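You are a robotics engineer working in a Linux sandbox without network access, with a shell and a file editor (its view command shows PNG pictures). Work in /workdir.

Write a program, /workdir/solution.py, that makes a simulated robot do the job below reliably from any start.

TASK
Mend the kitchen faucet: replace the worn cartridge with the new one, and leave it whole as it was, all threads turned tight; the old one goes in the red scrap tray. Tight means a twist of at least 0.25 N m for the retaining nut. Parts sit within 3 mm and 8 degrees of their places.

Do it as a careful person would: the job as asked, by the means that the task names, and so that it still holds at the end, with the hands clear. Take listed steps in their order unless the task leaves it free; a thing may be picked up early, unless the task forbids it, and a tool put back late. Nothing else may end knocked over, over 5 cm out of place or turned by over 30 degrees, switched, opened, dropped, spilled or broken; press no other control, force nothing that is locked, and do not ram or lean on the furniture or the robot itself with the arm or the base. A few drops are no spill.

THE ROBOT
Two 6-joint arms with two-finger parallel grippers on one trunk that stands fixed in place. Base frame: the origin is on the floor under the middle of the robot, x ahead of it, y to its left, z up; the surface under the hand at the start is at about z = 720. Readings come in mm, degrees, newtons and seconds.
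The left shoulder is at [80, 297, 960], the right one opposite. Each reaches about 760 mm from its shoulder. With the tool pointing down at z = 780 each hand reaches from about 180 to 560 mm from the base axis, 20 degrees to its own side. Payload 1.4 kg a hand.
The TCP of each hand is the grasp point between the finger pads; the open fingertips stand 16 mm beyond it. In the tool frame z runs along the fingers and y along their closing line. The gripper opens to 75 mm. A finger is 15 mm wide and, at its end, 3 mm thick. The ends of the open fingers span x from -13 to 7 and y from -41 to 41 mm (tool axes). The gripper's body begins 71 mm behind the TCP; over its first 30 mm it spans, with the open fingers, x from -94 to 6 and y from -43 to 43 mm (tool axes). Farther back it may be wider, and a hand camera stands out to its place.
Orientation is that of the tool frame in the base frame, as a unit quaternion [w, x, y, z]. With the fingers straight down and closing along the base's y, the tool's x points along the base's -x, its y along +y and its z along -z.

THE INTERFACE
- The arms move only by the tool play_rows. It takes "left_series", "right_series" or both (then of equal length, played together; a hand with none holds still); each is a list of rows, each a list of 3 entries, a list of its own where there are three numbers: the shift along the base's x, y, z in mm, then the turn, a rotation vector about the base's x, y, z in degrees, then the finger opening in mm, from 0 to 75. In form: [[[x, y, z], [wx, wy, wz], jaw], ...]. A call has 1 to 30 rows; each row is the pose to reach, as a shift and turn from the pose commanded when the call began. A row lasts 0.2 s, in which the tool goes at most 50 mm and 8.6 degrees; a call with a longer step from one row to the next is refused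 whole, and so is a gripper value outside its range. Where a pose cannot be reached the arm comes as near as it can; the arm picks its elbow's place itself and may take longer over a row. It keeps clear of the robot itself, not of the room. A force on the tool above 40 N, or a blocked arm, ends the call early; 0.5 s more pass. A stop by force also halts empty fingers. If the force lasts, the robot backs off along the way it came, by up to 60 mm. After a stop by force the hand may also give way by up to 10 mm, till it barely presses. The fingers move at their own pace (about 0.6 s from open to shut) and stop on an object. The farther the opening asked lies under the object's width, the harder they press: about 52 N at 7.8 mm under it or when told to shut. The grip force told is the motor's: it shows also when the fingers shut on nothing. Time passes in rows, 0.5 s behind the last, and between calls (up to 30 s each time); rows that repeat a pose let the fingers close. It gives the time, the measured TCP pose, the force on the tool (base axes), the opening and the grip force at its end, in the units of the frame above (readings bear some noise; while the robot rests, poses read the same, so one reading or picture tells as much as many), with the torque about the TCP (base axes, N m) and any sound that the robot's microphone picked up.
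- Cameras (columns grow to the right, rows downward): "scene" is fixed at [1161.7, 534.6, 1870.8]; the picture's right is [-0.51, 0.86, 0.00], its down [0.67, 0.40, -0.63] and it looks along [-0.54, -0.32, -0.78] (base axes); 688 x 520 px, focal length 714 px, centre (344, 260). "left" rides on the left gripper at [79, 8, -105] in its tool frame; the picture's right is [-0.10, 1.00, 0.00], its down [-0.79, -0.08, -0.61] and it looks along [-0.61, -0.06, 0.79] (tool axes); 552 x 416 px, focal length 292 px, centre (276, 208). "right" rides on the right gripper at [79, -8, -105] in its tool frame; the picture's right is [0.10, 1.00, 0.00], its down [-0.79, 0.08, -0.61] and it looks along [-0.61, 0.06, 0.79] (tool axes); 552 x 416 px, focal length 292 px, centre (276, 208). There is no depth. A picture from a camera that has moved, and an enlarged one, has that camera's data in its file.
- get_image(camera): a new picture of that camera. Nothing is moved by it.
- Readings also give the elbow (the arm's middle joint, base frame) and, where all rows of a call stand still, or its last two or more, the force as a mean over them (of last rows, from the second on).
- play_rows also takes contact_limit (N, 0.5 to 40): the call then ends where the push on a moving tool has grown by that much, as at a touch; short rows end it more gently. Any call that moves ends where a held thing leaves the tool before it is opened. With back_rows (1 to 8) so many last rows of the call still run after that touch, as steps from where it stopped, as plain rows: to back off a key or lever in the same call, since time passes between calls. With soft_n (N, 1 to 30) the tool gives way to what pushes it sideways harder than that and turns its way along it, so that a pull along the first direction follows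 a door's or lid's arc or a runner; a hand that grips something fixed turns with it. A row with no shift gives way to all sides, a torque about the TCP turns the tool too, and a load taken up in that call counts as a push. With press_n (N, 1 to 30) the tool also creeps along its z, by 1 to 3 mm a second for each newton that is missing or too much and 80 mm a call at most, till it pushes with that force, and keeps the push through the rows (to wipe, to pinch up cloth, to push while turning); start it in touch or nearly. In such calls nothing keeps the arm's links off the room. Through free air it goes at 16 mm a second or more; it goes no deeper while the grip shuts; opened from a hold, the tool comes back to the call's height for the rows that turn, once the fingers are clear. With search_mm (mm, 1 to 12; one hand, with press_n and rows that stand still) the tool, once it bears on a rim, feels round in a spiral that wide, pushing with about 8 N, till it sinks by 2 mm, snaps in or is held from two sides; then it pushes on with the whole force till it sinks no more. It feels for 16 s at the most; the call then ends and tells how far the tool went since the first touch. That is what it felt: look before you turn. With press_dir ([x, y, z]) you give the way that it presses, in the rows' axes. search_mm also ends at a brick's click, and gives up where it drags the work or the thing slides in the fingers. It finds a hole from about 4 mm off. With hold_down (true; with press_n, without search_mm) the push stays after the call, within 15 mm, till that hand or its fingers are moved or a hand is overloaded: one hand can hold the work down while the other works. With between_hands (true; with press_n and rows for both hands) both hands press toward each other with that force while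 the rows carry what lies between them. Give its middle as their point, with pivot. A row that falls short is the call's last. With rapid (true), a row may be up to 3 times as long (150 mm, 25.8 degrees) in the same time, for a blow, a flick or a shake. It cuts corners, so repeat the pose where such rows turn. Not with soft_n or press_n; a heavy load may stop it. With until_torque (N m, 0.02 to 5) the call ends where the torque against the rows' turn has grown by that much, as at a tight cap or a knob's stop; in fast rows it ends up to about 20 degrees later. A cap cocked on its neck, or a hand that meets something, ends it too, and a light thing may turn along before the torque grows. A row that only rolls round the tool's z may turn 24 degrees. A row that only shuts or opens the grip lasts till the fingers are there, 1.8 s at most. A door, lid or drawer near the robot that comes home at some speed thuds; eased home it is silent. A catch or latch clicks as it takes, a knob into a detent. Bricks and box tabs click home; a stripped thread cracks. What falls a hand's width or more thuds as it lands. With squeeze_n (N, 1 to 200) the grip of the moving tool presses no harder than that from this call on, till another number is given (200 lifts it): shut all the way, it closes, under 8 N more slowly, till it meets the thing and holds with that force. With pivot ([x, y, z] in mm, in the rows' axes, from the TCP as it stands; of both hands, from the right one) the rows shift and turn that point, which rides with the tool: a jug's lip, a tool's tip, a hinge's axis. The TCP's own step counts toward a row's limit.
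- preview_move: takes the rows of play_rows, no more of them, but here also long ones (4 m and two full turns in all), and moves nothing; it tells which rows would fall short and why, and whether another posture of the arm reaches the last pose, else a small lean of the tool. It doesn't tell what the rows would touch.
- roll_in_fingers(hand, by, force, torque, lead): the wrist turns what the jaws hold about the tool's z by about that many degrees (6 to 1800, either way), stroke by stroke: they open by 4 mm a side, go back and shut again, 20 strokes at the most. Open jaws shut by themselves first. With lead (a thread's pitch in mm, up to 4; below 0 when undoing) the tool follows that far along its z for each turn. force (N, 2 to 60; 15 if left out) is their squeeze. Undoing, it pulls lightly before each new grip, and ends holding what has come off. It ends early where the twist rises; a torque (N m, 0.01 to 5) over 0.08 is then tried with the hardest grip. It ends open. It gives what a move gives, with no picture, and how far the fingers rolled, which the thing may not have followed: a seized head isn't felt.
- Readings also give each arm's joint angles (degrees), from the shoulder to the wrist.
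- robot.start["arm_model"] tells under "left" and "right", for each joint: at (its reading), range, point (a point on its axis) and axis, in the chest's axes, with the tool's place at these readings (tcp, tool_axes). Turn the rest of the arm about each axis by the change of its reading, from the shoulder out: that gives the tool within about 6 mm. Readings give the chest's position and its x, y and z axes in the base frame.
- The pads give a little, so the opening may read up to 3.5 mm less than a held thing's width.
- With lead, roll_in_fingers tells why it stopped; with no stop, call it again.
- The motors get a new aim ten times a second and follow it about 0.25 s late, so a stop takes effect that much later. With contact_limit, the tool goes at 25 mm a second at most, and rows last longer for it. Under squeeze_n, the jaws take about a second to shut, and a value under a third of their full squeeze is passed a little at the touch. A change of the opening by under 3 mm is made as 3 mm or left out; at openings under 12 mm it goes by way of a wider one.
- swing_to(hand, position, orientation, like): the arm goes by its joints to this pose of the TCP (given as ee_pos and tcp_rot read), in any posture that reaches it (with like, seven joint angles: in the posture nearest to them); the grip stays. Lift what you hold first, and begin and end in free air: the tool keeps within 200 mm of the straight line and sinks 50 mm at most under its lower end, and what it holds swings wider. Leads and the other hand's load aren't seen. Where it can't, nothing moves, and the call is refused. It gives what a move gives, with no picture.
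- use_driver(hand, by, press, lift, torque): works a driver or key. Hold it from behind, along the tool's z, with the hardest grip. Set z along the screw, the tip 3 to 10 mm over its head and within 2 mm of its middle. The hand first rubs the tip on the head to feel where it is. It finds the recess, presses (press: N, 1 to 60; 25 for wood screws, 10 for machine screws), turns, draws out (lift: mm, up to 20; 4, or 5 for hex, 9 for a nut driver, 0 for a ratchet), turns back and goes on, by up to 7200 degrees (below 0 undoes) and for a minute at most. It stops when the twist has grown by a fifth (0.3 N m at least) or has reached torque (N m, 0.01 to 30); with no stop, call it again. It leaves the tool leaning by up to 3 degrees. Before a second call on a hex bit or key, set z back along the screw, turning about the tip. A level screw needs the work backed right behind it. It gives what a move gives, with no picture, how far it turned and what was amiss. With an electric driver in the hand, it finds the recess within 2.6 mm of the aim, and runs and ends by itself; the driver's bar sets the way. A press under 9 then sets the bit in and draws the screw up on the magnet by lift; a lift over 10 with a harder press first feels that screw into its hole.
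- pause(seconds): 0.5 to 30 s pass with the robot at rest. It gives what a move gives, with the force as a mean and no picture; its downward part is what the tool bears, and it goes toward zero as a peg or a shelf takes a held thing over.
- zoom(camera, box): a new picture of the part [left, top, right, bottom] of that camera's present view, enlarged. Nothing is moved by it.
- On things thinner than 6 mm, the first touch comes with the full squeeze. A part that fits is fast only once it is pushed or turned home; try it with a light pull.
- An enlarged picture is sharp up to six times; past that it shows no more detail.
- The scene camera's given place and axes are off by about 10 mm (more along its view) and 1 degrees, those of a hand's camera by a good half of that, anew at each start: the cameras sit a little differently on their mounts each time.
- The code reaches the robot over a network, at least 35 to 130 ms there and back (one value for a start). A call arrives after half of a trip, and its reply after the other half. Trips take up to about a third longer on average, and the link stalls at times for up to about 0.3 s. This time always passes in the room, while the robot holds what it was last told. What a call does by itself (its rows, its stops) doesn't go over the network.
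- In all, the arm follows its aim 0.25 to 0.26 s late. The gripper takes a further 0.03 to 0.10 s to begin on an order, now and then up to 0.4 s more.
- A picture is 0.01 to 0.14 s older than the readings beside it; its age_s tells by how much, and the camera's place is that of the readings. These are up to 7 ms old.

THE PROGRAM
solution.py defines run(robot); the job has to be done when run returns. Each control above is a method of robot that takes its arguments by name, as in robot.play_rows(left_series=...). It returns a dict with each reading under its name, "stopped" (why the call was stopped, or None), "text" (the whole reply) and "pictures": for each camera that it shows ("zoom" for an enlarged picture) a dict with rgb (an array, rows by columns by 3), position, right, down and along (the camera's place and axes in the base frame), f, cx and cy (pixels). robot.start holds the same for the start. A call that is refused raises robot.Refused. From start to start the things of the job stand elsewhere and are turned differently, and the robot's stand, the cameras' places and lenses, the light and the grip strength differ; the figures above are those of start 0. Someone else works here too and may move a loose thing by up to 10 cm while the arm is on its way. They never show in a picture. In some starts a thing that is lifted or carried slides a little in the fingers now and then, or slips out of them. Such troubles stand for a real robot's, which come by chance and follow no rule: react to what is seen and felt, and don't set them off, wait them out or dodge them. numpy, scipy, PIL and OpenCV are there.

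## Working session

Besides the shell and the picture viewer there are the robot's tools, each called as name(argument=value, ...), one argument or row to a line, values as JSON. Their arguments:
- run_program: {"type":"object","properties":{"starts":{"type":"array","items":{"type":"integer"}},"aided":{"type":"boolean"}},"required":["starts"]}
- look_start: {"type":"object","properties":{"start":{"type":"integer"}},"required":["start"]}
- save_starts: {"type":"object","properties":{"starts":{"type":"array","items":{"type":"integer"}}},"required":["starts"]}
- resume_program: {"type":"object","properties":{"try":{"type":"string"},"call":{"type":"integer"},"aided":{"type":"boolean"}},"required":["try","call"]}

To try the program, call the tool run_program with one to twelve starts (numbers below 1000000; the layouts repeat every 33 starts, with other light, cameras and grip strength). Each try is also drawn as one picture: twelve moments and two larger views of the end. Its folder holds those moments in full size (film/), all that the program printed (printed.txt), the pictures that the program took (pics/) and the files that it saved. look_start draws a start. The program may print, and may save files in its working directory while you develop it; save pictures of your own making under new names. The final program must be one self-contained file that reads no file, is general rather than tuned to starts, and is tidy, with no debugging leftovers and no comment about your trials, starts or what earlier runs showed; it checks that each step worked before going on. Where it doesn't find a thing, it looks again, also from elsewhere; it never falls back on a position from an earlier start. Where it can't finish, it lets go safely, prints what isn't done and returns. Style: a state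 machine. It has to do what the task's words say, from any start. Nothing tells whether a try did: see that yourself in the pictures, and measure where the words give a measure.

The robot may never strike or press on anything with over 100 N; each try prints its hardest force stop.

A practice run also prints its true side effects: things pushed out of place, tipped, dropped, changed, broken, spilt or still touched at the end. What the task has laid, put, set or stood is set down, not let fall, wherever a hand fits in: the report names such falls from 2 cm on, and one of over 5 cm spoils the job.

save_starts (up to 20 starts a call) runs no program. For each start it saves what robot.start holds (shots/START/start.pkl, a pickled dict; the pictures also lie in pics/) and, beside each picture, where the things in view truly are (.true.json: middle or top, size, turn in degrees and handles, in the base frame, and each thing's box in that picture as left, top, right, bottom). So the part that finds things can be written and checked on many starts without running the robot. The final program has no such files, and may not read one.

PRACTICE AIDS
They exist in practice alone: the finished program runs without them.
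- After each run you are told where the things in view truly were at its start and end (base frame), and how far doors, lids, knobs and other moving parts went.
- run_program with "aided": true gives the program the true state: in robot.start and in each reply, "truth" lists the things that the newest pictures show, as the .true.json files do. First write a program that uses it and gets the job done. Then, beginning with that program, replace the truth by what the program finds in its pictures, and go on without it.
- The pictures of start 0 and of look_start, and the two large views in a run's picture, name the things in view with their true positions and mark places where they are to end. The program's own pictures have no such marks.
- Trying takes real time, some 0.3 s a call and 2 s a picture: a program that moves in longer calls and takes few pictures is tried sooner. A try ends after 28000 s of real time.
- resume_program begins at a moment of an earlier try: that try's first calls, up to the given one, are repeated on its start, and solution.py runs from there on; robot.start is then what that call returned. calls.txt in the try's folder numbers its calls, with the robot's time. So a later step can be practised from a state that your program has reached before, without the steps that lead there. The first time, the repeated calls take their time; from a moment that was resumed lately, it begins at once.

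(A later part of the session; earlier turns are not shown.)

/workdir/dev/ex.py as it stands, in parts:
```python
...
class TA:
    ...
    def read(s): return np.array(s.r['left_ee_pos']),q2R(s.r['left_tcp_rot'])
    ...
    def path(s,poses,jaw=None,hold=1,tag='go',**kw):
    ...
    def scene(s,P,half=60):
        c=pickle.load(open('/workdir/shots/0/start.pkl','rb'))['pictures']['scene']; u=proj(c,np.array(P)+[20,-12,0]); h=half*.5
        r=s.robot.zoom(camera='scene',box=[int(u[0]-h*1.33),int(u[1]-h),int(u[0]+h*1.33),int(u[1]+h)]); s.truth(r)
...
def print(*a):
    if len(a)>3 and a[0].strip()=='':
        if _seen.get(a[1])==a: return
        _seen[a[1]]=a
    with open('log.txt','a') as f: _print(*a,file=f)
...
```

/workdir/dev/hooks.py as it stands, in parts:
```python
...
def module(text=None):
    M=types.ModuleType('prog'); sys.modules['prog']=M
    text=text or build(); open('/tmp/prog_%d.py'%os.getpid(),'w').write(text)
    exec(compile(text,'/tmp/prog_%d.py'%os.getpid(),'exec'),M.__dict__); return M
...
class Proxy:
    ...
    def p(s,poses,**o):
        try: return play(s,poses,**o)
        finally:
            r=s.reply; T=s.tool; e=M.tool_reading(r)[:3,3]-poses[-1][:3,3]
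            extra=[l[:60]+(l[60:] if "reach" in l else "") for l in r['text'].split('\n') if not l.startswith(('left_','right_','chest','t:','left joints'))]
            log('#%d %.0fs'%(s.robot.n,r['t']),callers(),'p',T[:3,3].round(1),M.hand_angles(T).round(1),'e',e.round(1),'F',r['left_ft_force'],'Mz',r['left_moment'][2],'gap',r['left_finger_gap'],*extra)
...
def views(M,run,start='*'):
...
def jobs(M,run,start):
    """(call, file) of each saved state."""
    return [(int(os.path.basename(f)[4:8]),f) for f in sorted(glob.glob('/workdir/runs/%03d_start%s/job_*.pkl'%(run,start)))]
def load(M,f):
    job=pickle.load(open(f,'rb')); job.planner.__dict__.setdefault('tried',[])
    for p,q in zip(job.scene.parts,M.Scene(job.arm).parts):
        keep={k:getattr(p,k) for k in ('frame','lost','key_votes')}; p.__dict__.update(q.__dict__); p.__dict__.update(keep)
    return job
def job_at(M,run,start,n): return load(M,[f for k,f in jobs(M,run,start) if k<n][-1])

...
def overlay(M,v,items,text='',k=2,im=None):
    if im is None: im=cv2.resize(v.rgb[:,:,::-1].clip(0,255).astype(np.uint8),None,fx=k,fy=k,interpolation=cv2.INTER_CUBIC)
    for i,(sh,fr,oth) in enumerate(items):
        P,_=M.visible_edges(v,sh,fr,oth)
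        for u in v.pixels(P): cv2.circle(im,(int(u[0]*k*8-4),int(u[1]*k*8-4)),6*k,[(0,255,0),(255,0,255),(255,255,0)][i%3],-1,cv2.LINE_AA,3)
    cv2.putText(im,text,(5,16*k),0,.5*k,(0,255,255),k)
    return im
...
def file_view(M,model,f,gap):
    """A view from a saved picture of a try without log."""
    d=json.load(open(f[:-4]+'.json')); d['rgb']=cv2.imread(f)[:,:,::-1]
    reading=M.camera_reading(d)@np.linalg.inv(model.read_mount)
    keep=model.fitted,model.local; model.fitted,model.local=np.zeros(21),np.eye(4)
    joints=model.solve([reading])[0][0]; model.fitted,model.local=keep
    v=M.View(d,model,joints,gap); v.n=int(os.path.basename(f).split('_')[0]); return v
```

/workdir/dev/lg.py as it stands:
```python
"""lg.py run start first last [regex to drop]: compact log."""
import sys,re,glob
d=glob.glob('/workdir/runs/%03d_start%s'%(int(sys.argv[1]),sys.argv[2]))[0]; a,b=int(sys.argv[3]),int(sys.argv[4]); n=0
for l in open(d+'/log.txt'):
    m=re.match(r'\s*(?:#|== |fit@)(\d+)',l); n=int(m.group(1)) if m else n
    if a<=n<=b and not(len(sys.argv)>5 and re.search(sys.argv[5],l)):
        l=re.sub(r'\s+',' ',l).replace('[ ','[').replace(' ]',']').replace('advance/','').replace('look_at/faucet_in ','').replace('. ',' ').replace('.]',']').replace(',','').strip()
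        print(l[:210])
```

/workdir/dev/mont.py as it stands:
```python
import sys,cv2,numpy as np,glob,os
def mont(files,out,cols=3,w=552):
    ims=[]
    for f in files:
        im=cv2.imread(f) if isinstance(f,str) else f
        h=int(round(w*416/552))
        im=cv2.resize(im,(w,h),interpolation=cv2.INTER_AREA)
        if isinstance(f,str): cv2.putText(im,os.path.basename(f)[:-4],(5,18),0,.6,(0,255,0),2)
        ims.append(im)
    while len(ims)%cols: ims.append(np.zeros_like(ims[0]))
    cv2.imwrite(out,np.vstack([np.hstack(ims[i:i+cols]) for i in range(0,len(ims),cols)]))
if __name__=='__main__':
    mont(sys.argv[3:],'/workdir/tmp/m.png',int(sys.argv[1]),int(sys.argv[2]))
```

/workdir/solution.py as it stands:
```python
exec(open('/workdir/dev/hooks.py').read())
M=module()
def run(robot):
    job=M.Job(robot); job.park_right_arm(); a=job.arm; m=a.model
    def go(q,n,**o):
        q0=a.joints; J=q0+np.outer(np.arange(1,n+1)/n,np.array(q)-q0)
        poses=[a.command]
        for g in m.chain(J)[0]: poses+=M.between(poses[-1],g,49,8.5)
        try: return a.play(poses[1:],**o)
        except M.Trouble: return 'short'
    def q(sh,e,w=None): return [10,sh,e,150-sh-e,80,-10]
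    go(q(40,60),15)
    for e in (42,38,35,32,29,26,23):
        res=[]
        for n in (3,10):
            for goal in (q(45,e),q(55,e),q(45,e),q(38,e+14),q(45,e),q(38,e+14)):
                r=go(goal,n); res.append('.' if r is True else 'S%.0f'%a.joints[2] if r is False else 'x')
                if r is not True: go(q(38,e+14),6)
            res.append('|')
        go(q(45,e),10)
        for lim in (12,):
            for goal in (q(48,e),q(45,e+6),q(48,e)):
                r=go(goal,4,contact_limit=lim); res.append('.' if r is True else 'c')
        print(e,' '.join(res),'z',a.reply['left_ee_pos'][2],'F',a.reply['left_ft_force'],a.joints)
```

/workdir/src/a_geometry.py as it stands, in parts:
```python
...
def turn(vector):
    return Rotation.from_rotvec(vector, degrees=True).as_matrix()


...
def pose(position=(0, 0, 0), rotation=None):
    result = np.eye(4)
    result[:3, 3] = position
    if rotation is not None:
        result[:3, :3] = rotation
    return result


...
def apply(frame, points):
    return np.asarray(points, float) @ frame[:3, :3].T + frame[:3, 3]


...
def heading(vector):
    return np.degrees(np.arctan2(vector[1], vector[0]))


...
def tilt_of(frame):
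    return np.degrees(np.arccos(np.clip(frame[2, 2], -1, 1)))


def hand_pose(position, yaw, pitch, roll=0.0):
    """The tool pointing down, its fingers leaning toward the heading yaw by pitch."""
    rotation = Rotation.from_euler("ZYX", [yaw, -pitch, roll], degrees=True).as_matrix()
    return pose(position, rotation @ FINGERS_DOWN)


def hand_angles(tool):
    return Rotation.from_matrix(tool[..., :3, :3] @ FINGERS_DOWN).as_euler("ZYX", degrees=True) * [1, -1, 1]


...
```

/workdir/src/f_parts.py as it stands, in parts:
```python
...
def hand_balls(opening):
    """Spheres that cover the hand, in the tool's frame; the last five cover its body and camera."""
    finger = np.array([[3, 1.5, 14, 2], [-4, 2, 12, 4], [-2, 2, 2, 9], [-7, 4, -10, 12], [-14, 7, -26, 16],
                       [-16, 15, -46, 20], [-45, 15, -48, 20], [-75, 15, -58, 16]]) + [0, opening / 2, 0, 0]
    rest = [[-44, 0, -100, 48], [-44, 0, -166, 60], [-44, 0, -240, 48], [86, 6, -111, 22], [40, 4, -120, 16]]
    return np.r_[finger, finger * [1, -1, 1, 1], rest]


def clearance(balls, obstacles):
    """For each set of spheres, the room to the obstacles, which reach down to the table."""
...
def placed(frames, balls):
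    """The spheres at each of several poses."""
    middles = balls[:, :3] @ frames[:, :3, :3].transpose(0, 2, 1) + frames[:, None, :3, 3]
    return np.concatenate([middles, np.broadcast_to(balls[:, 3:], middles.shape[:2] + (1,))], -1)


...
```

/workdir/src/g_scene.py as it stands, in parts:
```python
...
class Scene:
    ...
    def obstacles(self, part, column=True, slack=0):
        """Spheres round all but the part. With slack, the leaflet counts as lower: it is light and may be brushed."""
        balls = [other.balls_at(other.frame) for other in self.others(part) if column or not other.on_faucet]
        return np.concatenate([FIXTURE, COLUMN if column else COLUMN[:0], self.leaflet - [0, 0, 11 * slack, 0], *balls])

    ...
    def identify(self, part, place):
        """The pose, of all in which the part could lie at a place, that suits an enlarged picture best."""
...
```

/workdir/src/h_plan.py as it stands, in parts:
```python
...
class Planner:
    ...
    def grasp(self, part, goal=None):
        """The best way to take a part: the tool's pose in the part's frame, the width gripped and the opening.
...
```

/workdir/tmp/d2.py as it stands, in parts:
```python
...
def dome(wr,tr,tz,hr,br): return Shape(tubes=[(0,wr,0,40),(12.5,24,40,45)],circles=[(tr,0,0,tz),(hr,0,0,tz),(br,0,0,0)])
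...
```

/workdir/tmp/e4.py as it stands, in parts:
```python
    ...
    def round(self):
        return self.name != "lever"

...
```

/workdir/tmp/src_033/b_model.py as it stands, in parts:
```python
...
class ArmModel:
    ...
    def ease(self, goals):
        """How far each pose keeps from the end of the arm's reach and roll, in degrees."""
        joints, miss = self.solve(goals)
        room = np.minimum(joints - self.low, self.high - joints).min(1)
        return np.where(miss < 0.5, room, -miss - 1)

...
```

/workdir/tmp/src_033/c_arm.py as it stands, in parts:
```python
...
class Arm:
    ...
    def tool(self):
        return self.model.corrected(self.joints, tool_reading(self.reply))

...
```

View /workdir/tmp/m.png

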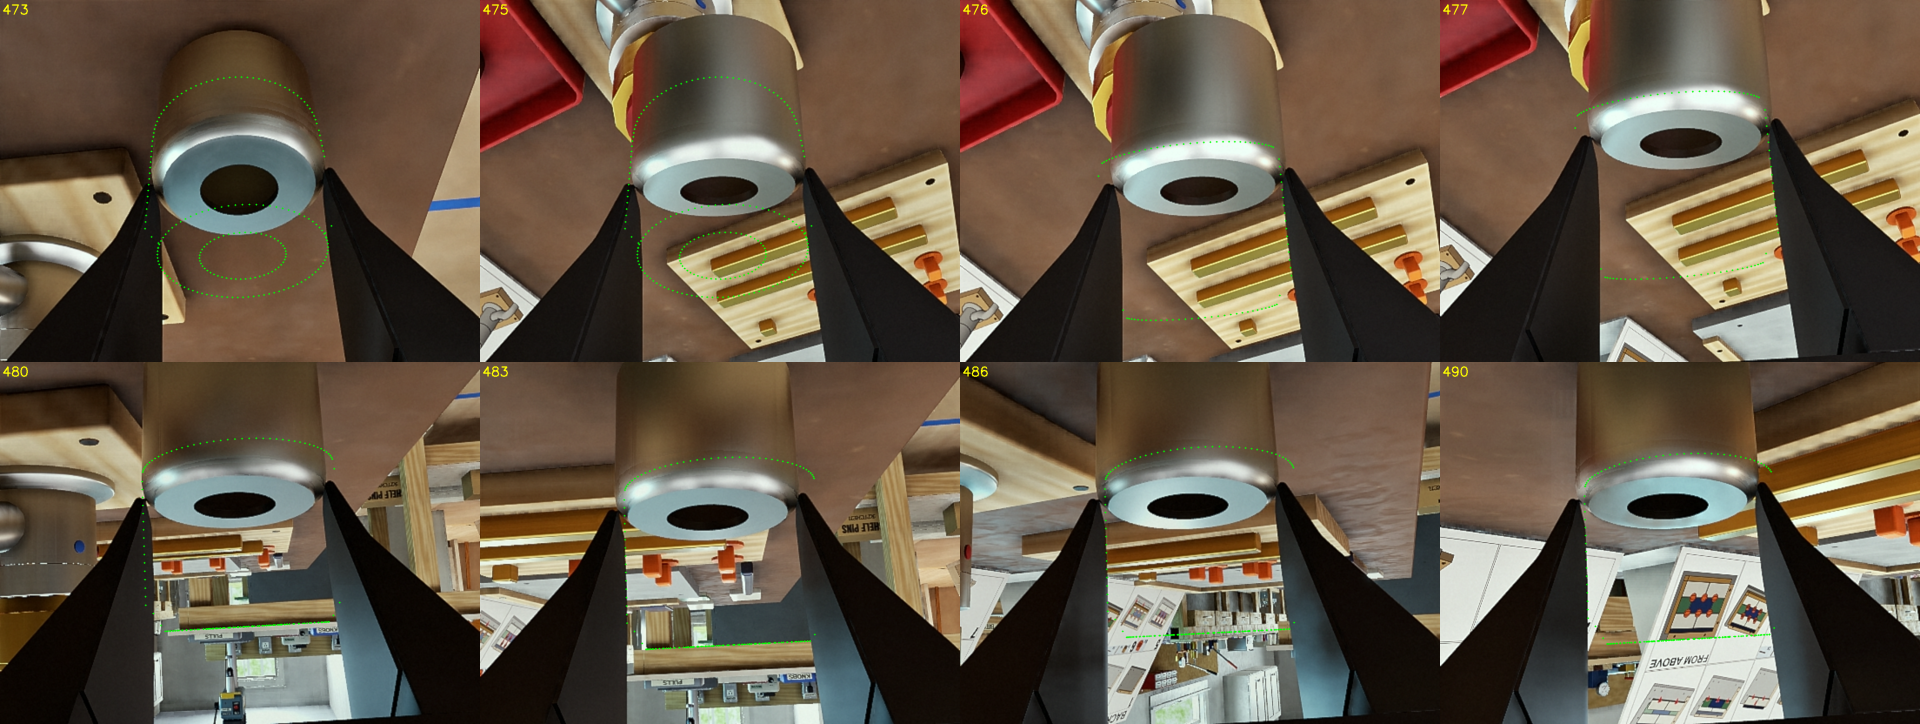

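```bash
cd /workdir; python dev/lg.py 37 23 205 240 'group' | cut -c1-190 | head -50; cat > tmp/p6.py <<'X'
exec(open('/workdir/dev/hooks.py').read())
M=module()
for d in sorted(glob.glob('/workdir/runs/0[23][0-9]_start*')):
    fs=sorted(glob.glob(d+'/job_*.pkl'))
    if not fs or int(d.split('/')[-1][:3])<27: continue
    last=None
    for f in fs:
        try: j=pickle.load(open(f,'rb'))
        except Exception as e: break
        S=j.scene
        cur=(S.held.name,S.grasp.copy(),j.state.name) if S.held else None
        if last and cur and last[0]==cur[0] and last[2] not in('UNSCREW','SCREW_ON','TIGHTEN'):
            a,b=(M.apply(g,M.PAD) for g in (last[1],cur[1])); t=M.tilt_of(last[1]@np.linalg.inv(cur[1]))
            if M.norm(a-b)>4 or t>8: print(d[-12:],os.path.basename(f),cur[0],last[2],'pad',a.round(1),b.round(1),'tilt %.0f'%t,'gap',j.arm.gap)
        if last and not cur and j.state.name=='RECOVER': print(d[-12:],os.path.basename(f),last[0],last[2],'LOST gap',j.arm.gap,j.troubles[-1:])
        last=cur
X
python tmp/p6.py
```

```text
fit@205 take/see [202.4 -179.36 2.18] [-173.5 -0.6 0.2] score 0.74 n 223
fit@205 take/see [206.19 -181.74 1.29] [-174 -0.6 0.4] score 0.64 n 223
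fit@205 take/see [199.79 -177.69 2.97] [-174.1 -0.3 0.1] score 0.80 n 222
#206 385s take p [191.9 -174.5 82.7] [-23.3 70.1 -0.7] e [0.5 -0.6 3.9] F [-1.4 1.5 0.6] Mz -0.03 gap 33.8
fit@207 take/see [200.05 -180.04 3.54] [-173.2 -0.8 0.2] score 0.54 n 227
fit@207 take/see [200.37 -180.24 3.52] [-173.2 -0.8 0.2] score 0.53 n 228
fit@207 take/see [200.18 -180.13 3.54] [-173.2 -0.8 0.2] score 0.55 n 227
#208 387s take/settle p [193.5 -175.5 79.8] [-22.2 69.7 -1.1] e [1.6 0.2 0.7] F [-2.4 1.9 1.2] Mz -0.01 gap 33.8
#209 388s take/settle p [190.9 -174.8 74.8] [-22 69 -1.3] e [-0.9 1 -4.3] F [-0.6 -0.2 -1.0] Mz -0.02 gap 33.8
#210 389s take/settle p [190.9 -175.6 76.4] [-22 69 -1.3] e [-1 0.2 -2.7] F [-0.4 -0.3 0.0] Mz -0.01 gap 33.8
#211 390s take/settle p [192 -175.6 79.9] [-21.9 69.3 -1.3] e [0.1 0.2 0.8] F [1.7 -0.9 -1.0] Mz -0.01 gap 33.8
#212 392s grip/rest p [191.4 -175.9 78.3] [-21.9 69.3 -1.3] e [-0.5 -0.1 -0.8] F [2.9 -1.2 -0.3] Mz 0.02 gap 15.2
== 212 LIFT new cartridge [cpu 50]
#213 393s lift p [191.8 -175.7 104.5] [-21.7 69.8 -1.5] e [-0.1 0.1 0] F [3.2 -1.5 -1.7] Mz -0.01 gap 0.0 stopped in row 5 (left hand): the held thing left the tool;
!! TROUBLE Slipped('a part slipped out of the fingers')
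== 213 RECOVER new cartridge [cpu 50]
#214 395s grip/rest p [191.9 -175.2 103.9] [-21.9 69.7 -1.3] e [0.1 0.5 -0.7] F [0.8 -1.0 0.2] Mz 0.02 gap 43.7
#215 396s recover/back_off p [163.4 -162.7 136.2] [-21.9 69.1 -1.4] e [-0.9 0.9 -4.4] F [1.7 -1.6 -1.1] Mz 0.01 gap 43.7
== 215 CHECK new cartridge [cpu 50]
#216 399s find/overlook p [12.7 -83 215] [-24.8 29.7 -0] e [0.5 -1.1 -2.8] F [0.7 -0.4 -0.1] Mz 0.01 gap 43.7
#218 401s spotted/overlook p [14.3 -78.7 192.2] [-24.1 39.6 -0.1] e [-0.9 1.1 -0.4] F [1.9 -1.4 -0.3] Mz 0.01 gap 43.7
fit@220 spotted/identify [207.54 -181.16 0.34] [-91.4 0.2 -1] score 0.66 n 286
fit@220 spotted/identify [205.88 -180.34 1.29] [-87.5 0.4 -0.9] score 0.72 n 283
fit@220 spotted/identify [200.27 -177.28 20.71] [-75.2 90 -46] score 0.31 n 147
fit@220 spotted/identify [200.37 -177.14 20.72] [152.9 89.8 -177] score 0.32 n 148
fit@220 spotted/identify [202.92 -178.65 14.91] [-27.9 78.5 2] score 0.37 n 159
fit@221 spotted/see [205.12 -180.06 1.84] [-87.4 0.3 -0.8] score 0.72 n 283
fit@221 spotted/see [208 -181.7 -0.25] [-87.5 0.5 -1.4] score 0.68 n 283
fit@221 spotted/see [202.51 -178.67 3.99] [-87.3 -0.1 0] score 0.77 n 283
fit@221 see/cartridge_turn [204.97 -180 1.99] [-87.3 0.2 -0.7] score 0.74 n 283
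== 221 TAKE new cartridge [cpu 55]
#222 410s take p [170 -159.6 117.8] [-26.8 69.4 -0.5] e [-0.5 2.2 4] F [-0.8 0.0 0.1] Mz 0.04 gap 34.6
fit@223 take/see [205.61 -181.18 3.73] [-178.1 -0.5 -0.6] score 0.72 n 220
fit@223 take/see [209.21 -183.49 3.95] [-177.3 -0.7 -0.5] score 0.62 n 223
fit@223 take/see [202.24 -179.69 4.71] [-178.4 -0.5 -0.2] score 0.80 n 221
#224 413s take p [195.7 -176.7 82.9] [-28.4 70.1 0.3] e [0.7 -0.8 2.5] F [-2.1 1.5 0.9] Mz -0.01 gap 34.6
fit@225 take/see [203.29 -184.44 6.2] [179.5 -0.6 0] score 0.53 n 196
fit@225 take/see [205.52 -185.38 6.22] [-178.7 -0.6 -0.3] score 0.51 n 199
fit@225 take/see [203.38 -184.49 6.2] [179.5 -0.6 0] score 0.52 n 196
#226 415s take/settle p [196.1 -180.7 84.3] [-29.7 70.1 -0.8] e [0.7 -1.4 2.6] F [-2.0 0.6 -0.1] Mz 0.02 gap 34.6
#227 416s take/settle p [196.7 -179.7 82.4] [-29.9 70 -0.7] e [1.3 -0.4 0.7] F [-1.3 0.0 1.1] Mz 0.0 gap 34.6
#228 417s take/settle p [195.2 -180.5 82] [-29.5 69.2 -1.2] e [-0.2 -1.1 0.3] F [-1.8 -0.1 -0.1] Mz 0.01 gap 34.6
#229 419s grip/rest p [194.5 -180 79.1] [-29.5 69.2 -1.2] e [-0.9 -0.6 -2.6] F [1.4 0.1 -1.8] Mz -0.02 gap 14.8
== 229 LIFT new cartridge [cpu 57]
#230 420s lift p [193.4 -179.3 97.8] [-29.5 68.9 -1.1] e [-2.1 0 -6] F [2.2 0.4 -1.4] Mz 0.02 gap 14.8
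fit@231 lift/see_held [199.98 -183.05 23.69] [177.7 -1.1 -0.6] score 0.41 n 204
fit@231 lift/see_held [198.87 -181.67 26.15] [178.2 1.3 0.2] score 0.62 n 206
fit@231 lift/see_held [198.76 -181.61 26.13] [178 1.2 0.2] score 0.62 n 204
== 231 MOUNT new cartridge [cpu 58]
== 231 PUT_ASIDE new cartridge [cpu 58]
/027_start11 job_0187_026.pkl nut LIFT pad [ 0.5  1.  12.3] [-0.8  0.1  7.1] tilt 1 gap 48.6
/027_start11 job_0213_034.pkl nylon ring RELEASE LOST gap 58.6 [Trouble('the arm cannot get where it should')]
/027_start13 job_0179_026.pkl nut LIFT pad [ 0.4  0.3 12.2] [-1.8  0.   6.7] tilt 0 gap 48.3
s/027_start3 job_0083_019.pkl limit ring LIFT pad [-0.6  0.1  7.1] [-0.6 -3.2 10.2] tilt 2 gap 35.8
s/027_start3 job_0300_064.pkl nut LIFT pad [ 0.8 -0.5 12.1] [-0.7  0.1 22.9] tilt 0 gap 48.2
s/027_start4 job_0162_026.pkl nut LIFT pad [ 0.1  1.6 12.1] [-2.7 -0.1  8.5] tilt 1 gap 48.3
s/027_start6 job_0162_026.pkl nut LIFT pad [-0.3  0.2 11.9] [-3.5  0.   9.1] tilt 1 gap 48.4
s/031_start0 job_0163_026.pkl nut LIFT pad [-0.6  1.2 12. ] [-3.1  0.   8.5] tilt 1 gap 48.3
/031_start11 job_0253_051.pkl new cartridge MOUNT LOST gap 0.0 [Slipped('a part slipped out of the fingers')]
/031_start13 job_0180_026.pkl nut LIFT pad [-0.2  0.2 12.8] [-1.2  0.1  8.9] tilt 0 gap 48.3
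/031_start14 job_0176_026.pkl nut LIFT pad [ 0.5  0.  12.5] [-2.3  0.1  9.2] tilt 1 gap 48.3
/031_start18 job_0066_013.pkl dome LIFT pad [ 0.4 -0.6 22.8] [ 0.8  1.7 19.3] tilt 1 gap 54.9
s/031_start3 job_0170_026.pkl nut LIFT pad [-0.4  0.3 13.5] [-2.4  0.1  8.7] tilt 0 gap 48.4
/031_start34 job_0162_026.pkl nut LIFT pad [-0.2  1.2 13. ] [-2.6  0.1  8.6] tilt 1 gap 48.2
/031_start41 job_0180_026.pkl nut LIFT pad [ 0.4 -0.7 11.4] [0.4 0.2 7.3] tilt 1 gap 48.3
/031_start42 job_0164_026.pkl nut LIFT pad [-0.1  1.  12.2] [-2.9  0.1  7.8] tilt 1 gap 48.3
s/031_start6 job_0165_026.pkl nut LIFT pad [ 0.2  0.8 12.8] [-0.6  0.1  7.1] tilt 1 gap 48.3
/031_start72 job_0328_066.pkl nut LIFT pad [-0.1 -0.9 11.6] [-2.4  0.2  7.6] tilt 1 gap 48.2
s/032_start7 job_0496_041.pkl nut LIFT pad [ 0.4  1.1 13.2] [1.2 0.2 8.9] tilt 1 gap 48.4
/033_start11 job_0301_064.pkl nylon ring PUT_ASIDE pad [1.1 0.2 8.4] [-0.1  0.4 13.1] tilt 26 gap 37.4
/033_start35 job_0161_026.pkl nut LIFT pad [-0.8  0.9 11.6] [-0.2  0.2  7.5] tilt 1 gap 48.0
/033_start43 job_0164_026.pkl nut LIFT pad [-0.7  0.  11.4] [-3.2 -0.1  7.5] tilt 1 gap 48.5
/033_start50 job_0159_026.pkl nut LIFT pad [-0.9  0.7 13.3] [-3.1  0.   9.6] tilt 1 gap 48.4
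/033_start74 job_0344_063.pkl nut RELEASE LOST gap 69.3 [Trouble('the arm cannot get where it should')]
/037_start23 job_0213_044.pkl new cartridge LIFT LOST gap 0.0 [Slipped('a part slipped out of the fingers')]
/037_start23 job_0231_048.pkl new cartridge LIFT pad [ 0.3  1.1 71. ] [-4.5  2.6 66.2] tilt 2 gap 14.8
/037_start27 job_0185_026.pkl nut LIFT pad [-0.1  0.5 12.5] [-2.8 -0.   9. ] tilt 1 gap 48.5
```

```bash
cd /workdir; cat > tmp/p7.py <<'X'
exec(open('/workdir/dev/hooks.py').read())
M=module()
j=job_at(M,37,23,394); S=j.scene; m=S.model; print(j.state,j.part.name,j.part.frame[:3,3])
ims=[]
for n in (467,469,473):
    v=file_view(M,m,'/workdir/runs/036_start23/pics/%d_zoom.png'%n,75 if n<470 else 55)
    print(n,v.tool[:3,3],M.hand_angles(v.tool))
    ims.append(overlay(M,v,[(S.dome.shape,S.dome.frame,())],str(n)))
for v in views(M,37,23):
    if v.n in(395,397,401): ims.append(overlay(M,v,[(S.dome.shape,S.dome.frame,())],str(v.n))); print(v.n,v.tool[:3,3])
mont(ims,'/workdir/tmp/m.png',3,480)
X
python tmp/p7.py
```

```text
State.TAKE dome [-93.22 143.61  -0.63]
467 [-106.11  110.67   92.32] [-0.52 16.06  0.21]
469 [-99.65 109.49  36.31] [-0.24 15.44  0.12]
473 [-98.01 108.44  63.25] [-0.39 15.75  0.12]
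395 [-101.93  142.33   88.87]
397 [-96.47 141.12  35.32]
401 [-95.96 141.59  62.86]
```

View /workdir/tmp/m.png

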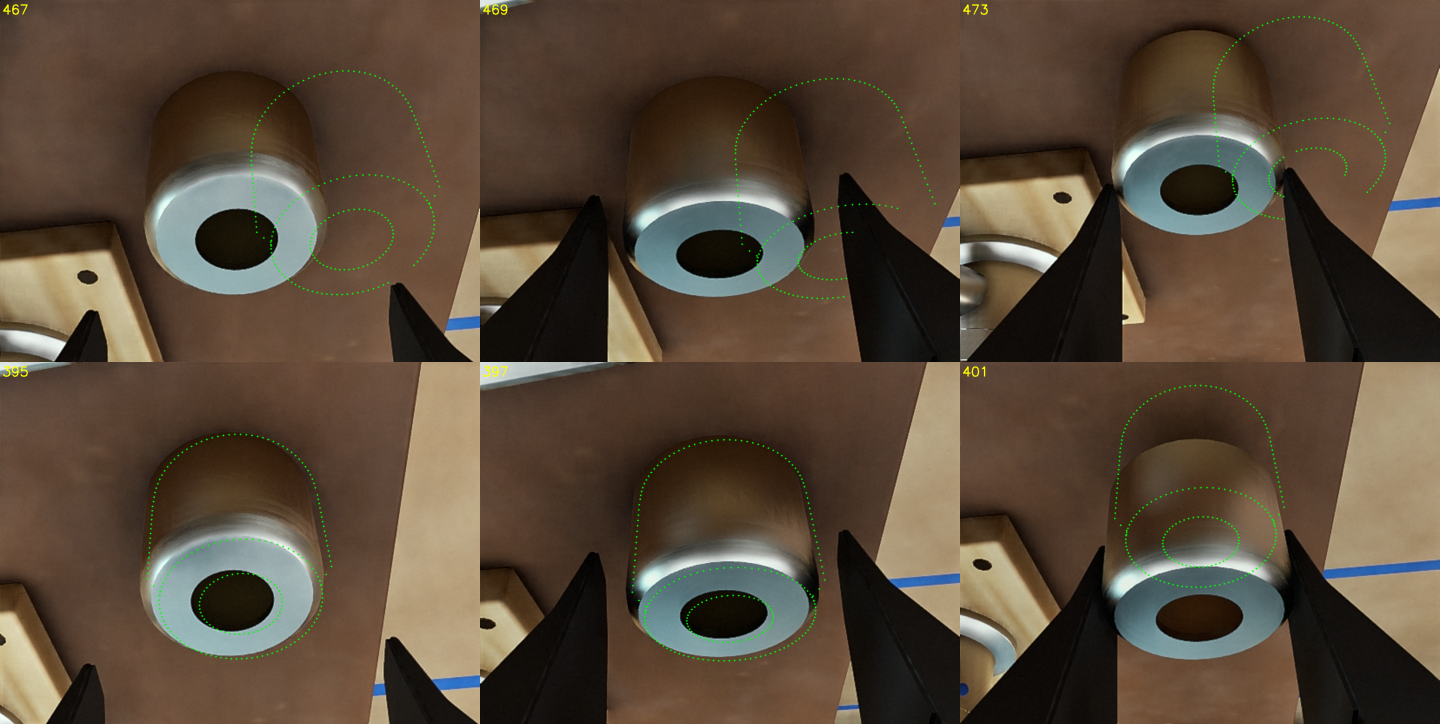

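```bash
cd /workdir; grep -n "== .* \(TAKE\|MOUNT\) new" runs/037_start28/log.txt; cat > tmp/p8.py <<'X'
exec(open('/workdir/dev/hooks.py').read())
M=module()
f=[f for k,f in jobs(M,37,28) if (lambda j:j.state.name=='TAKE' and j.part is j.scene.new)(pickle.load(open(f,'rb')))][0]
j=load(M,f); S=j.scene; m=S.model; P=j.planner; p=S.new
v=file_view(M,m,'/workdir/runs/036_start28/pics/272_zoom.png',44)
j.arm.look=lambda *a,**k:v
fit=S.identify(p,np.array([241,-239,17.])); print(fit.score,fit.frame.round(2)); p.frame=fit.frame
pickle.dump(p.frame,open('tmp/fallen28.pkl','wb'))
print('shoulder',m.shoulder)
L=S.leaflet; near=L[abs(L[:,0]-240)<8]; print(near[np.argsort(-near[:,1])][:8])
for point,line,width in p.handles:
    line=p.frame[:3,:3]@line
    if abs(line[2])>.2 or line[1]<0: continue
    for dev in (0,-15,-30):
        sq=M.hand_pose(M.apply(p.frame,point),M.heading(line)-90+dev,0,np.degrees(np.arcsin(line[2])))
        pit=np.arange(40,76,5)
        T=np.array([sq@M.pose(rotation=M.turn([0,-q,0]))@M.pose(-M.PAD) for q in pit])
        T[:,2,3]=np.maximum(T[:,2,3],3-T[:,2,:3]@M.FINGERTIP)
        B=M.placed(T,M.hand_balls(width+10)); h=B[...,2]-B[...,3]
        print(point,width,'yaw %.0f'%M.hand_angles(sq)[0],'\n ease',m.ease(T).round(),'\n room',M.clearance(B,S.obstacles(p)).round(),'\n slack',M.clearance(B,S.obstacles(p,True,7)).round(),'\n body',h[:,-5:].min(1).round(),'\n fing',h[:,:16].min(1).round())
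X
python tmp/p8.py
```

```text
283:== 211 TAKE new cartridge  [cpu 49]
298:== 220 MOUNT new cartridge  [cpu 51]
312:== 229 TAKE new cartridge  [cpu 52]
329:== 238 MOUNT new cartridge  [cpu 56]
0.5770853252354557 [[  -0.      0.02    1.    201.13]
 [  -0.35    0.94   -0.02 -239.71]
 [  -0.94   -0.35    0.     18.38]
 [   0.      0.      0.      1.  ]]
shoulder [-439.29   80.47  201.  ]
[[ 244.   -260.      5.15    6.  ]
 [ 244.   -272.     38.13    6.  ]
 [ 244.   -284.     71.11    6.  ]
 [ 244.   -296.    104.09    6.  ]
 [ 244.   -308.    137.07    6.  ]
 [ 244.   -320.    170.05    6.  ]]
[ 0.  0. 46.] 24 yaw -1 
 ease [-52. -44. -37. -31. -25. -20. -16. -13.] 
 room [ -3.  -4.  -3.  -5.  -5.  -6.  -8. -11.] 
 slack [22. 21. 21. 19. 19. 10.  5.  3.] 
 body [ 34.  21.   9.  -4. -17. -30. -42. -54.] 
 fing [10. 10. 10. 10. 10. 10. 10. 11.]
[ 0.  0. 46.] 24 yaw -16 
 ease [-53. -44. -36. -29. -22. -15. -10.  -5.] 
 room [-0. -0.  0.  0.  1.  1.  0. -2.] 
 slack [25. 25. 25. 25. 25. 25. 25. 24.] 
 body [ 34.  21.   9.  -4. -17. -30. -42. -54.] 
 fing [10. 10. 10. 10. 10. 10. 10. 11.]
[ 0.  0. 46.] 24 yaw -31 
 ease [-57. -49. -41. -33. -26. -19. -13.  -9.] 
 room [3. 4. 4. 4. 5. 5. 5. 5.] 
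 slack [26. 26. 26. 26. 26. 26. 26. 26.] 
 body [ 34.  21.   9.  -4. -17. -30. -42. -54.] 
 fing [10. 10. 10. 10. 10. 10. 10. 11.]
[ 0.  0. 46.] 24 yaw -1 
 ease [-59. -51. -44. -37. -31. -26. -21. -18.] 
 room [-13. -13. -12. -13. -13. -13. -13. -16.] 
 slack [11. 11. 11. 11. 11. 10.  7.  4.] 
 body [ 35.  23.  10.  -3. -16. -29. -42. -54.] 
 fing [13. 13. 13. 13. 13. 13. 13. 14.]
[ 0.  0. 46.] 24 yaw -16 
 ease [-55. -47. -39. -31. -24. -18. -12.  -7.] 
 room [-6. -5. -4. -5. -5. -5. -8. -9.] 
 slack [18. 19. 20. 21. 21. 19. 18. 17.] 
 body [ 35.  23.  10.  -3. -16. -29. -42. -54.] 
 fing [13. 13. 13. 13. 13. 13. 13. 14.]
[ 0.  0. 46.] 24 yaw -31 
 ease [-55. -47. -39. -31. -24. -17. -11.  -7.] 
 room [-1.  0.  1.  1.  2.  2.  2.  2.] 
 slack [24. 24. 24. 24. 24. 24. 24. 24.] 
 body [ 35.  23.  10.  -3. -16. -29. -42. -54.] 
 fing [13. 13. 13. 13. 13. 13. 13. 14.]
[ 0.  0. 46.] 24 yaw -1 
 ease [-66. -58. -51. -44. -38. -32. -27. -24.] 
 room [-20. -20. -19. -20. -22. -25. -24. -29.] 
 slack [ 2.  2.  3.  3.  4.  1. -1. -3.] 
 body [ 36.  23.  11.  -2. -15. -28. -40. -52.] 
 fing [10. 10. 10. 10. 10. 11. 11. 11.]
[ 0.  0. 46.] 24 yaw -16 
 ease [-58. -50. -42. -34. -27. -20. -15. -10.] 
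 room [-14. -13. -13. -14. -15. -13. -15. -15.] 
 slack [ 8.  9. 10. 11. 11. 11. 10. 10.] 
 body [ 36.  23.  11.  -2. -15. -28. -40. -52.] 
 fing [10. 10. 10. 10. 10. 11. 11. 11.]
[ 0.  0. 46.] 24 yaw -31 
 ease [-54. -45. -37. -29. -22. -16. -10.  -5.] 
 room [-13. -11.  -9.  -7.  -4.  -2.  -2.  -1.] 
 slack [12. 14. 17. 19. 22. 23. 23. 22.] 
 body [ 36.  23.  11.  -2. -15. -28. -40. -52.] 
 fing [10. 10. 10. 10. 10. 11. 11. 11.]
[ 0.  0. 11.] 35 yaw -1 
 ease [-32. -24. -17. -10.  -3.  11.  19.  22.] 
 room [ -8.  -8.  -8.  -9. -10. -10. -11. -12.] 
 slack [18. 15. 13. 13. 14. 11.  6.  3.] 
 body [ 33.  21.   8.  -4. -17. -30. -42. -54.] 
 fing [8. 9. 9. 9. 9. 9. 9. 9.]
[ 0.  0. 11.] 35 yaw -16 
 ease [-33. -24. -16.  -7.   7.  20.  27.  31.] 
 room [-5. -5. -4. -4. -3. -3. -3. -5.] 
 slack [20. 20. 16. 14. 14. 14. 16. 19.] 
 body [ 33.  21.   8.  -4. -17. -30. -42. -54.] 
 fing [8. 9. 9. 9. 9. 9. 9. 9.]
[ 0.  0. 11.] 35 yaw -31 
 ease [-37. -29. -20. -11.  -3.  15.  23.  28.] 
 room [-1.  0.  0.  1.  1.  1.  1.  2.] 
 slack [23. 23. 23. 23. 23. 23. 23. 23.] 
 body [ 33.  21.   8.  -4. -17. -30. -42. -54.] 
 fing [8. 9. 9. 9. 9. 9. 9. 9.]
[ 0.  0. 11.] 35 yaw -1 
 ease [-48. -40. -32. -25. -18. -11.  -6.   0.] 
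 room [-20. -20. -20. -20. -21. -24. -23. -28.] 
 slack [-3. -3. -2. -2. -1. -2. -5. -8.] 
 body [ 36.  23.  11.  -2. -15. -28. -40. -52.] 
 fing [ 9.  9.  9.  9.  9. 10. 10. 10.]
[ 0.  0. 11.] 35 yaw -16 
 ease [-39. -30. -22. -14.  -6.   9.  20.  26.] 
 room [-18. -18. -15. -16. -18. -16. -18. -19.] 
 slack [4. 5. 6. 7. 7. 7. 6. 5.] 
 body [ 36.  23.  11.  -2. -15. -28. -40. -52.] 
 fing [ 9.  9.  9.  9.  9. 10. 10. 10.]
[ 0.  0. 11.] 35 yaw -31 
 ease [-34. -25. -17.  -8.   5.  20.  27.  31.] 
 room [-15. -13. -13. -11.  -8.  -7.  -6.  -4.] 
 slack [ 8. 11. 13. 15. 18. 18. 18. 18.] 
 body [ 36.  23.  11.  -2. -15. -28. -40. -52.] 
 fing [ 9.  9.  9.  9.  9. 10. 10. 10.]
```

```bash
cd /workdir; sed -n 10,18p runs/037_start24/calls.txt; cat > solution.py <<'X'
import numpy as np, cv2
def run(robot):
    r=robot.start; print(r['t'],r['left_joint angles'],r['left_ee_pos'])
    for i in range(4):
        r=robot.get_image(camera='left'); p=r['pictures']['left']
        print(r.get('t'),r.get('left_joint angles'),p['position'],p.get('age_s'))
        cv2.imwrite('my%d.png'%i,p['rgb'][:,:,::-1])
        if i: 
            r=robot.pause(seconds=0.5); print(r['t'],r['left_joint angles'])
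    r=robot.get_image(camera='scene'); cv2.imwrite('my4.png',r['pictures']['scene']['rgb'][:,:,::-1])
X
```

```text
10 23.2 s play_rows
11 23.4 s zoom
12 27.1 s play_rows
13 27.9 s play_rows
14 29.5 s play_rows
15 31.9 s play_rows
16 31.9 s get_image
17 34.2 s play_rows
18 34.3 s zoom
```

resume_program(
  try="037_start24",
  call=15,
)

```text
start 24: the program ran to its end; ended at 35 s after 8 calls; force stops 3, the hardest at 40 N; side effects: none; picture: runs/039_start24/film.png
truly, at the start (base frame, mm): new cartridge middle [579.0, 32.0, 760.0], turned 174.0 degrees; dome cover middle [530.0, 120.0, 817.0], turned 180.0 degrees; lever handle middle [530.0, 156.0, 857.0], turned 180.0 degrees; red scrap tray top [380.0, -30.0, 724.0], turned 177.0 degrees; scrap tray middle [380.0, -30.0, 737.0], turned 177.0 degrees; faucet leaflet middle [512.0, -244.0, 853.0], turned -178.0 degrees
truly, at the end (base frame, mm): new cartridge middle [579.0, 32.0, 760.0], turned 174.0 degrees; dome cover middle [530.0, 120.0, 817.0], turned 180.0 degrees; lever handle middle [530.0, 156.0, 857.0], turned 180.0 degrees; red scrap tray top [380.0, -30.0, 724.0], turned 177.0 degrees; scrap tray middle [380.0, -30.0, 737.0], turned 177.0 degrees; faucet leaflet middle [512.0, -244.0, 853.0], turned -178.0 degrees; short edge trim middle [757.0, 125.0, 740.0], turned -90.0 degrees
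31.9 [23.6, 28.9, 0.0, 68.4, 75.5, 89.7, 15.9] [408.9, 133.3, 976.0]
None None [ 320.5  156.6 1069.6] 0.018
None None [ 320.6  156.6 1069.4] 0.032
33.0 [23.6, 28.9, 0.0, 68.4, 75.3, 89.7, 15.9]
None None [ 320.8  156.5 1069.4] 0.017
34.2 [23.6, 28.9, 0.0, 68.7, 75.3, 89.7, 15.9]
None None [ 320.3  156.5 1068.6] 0.047
35.3 [23.6, 28.9, 0.0, 68.7, 75.3, 89.6, 15.9]
```

```bash
cd /workdir; python dev/mont.py 3 600 runs/039_start24/my*.png runs/037_start24/pics/004_left.png
```

```text
(no output)
```

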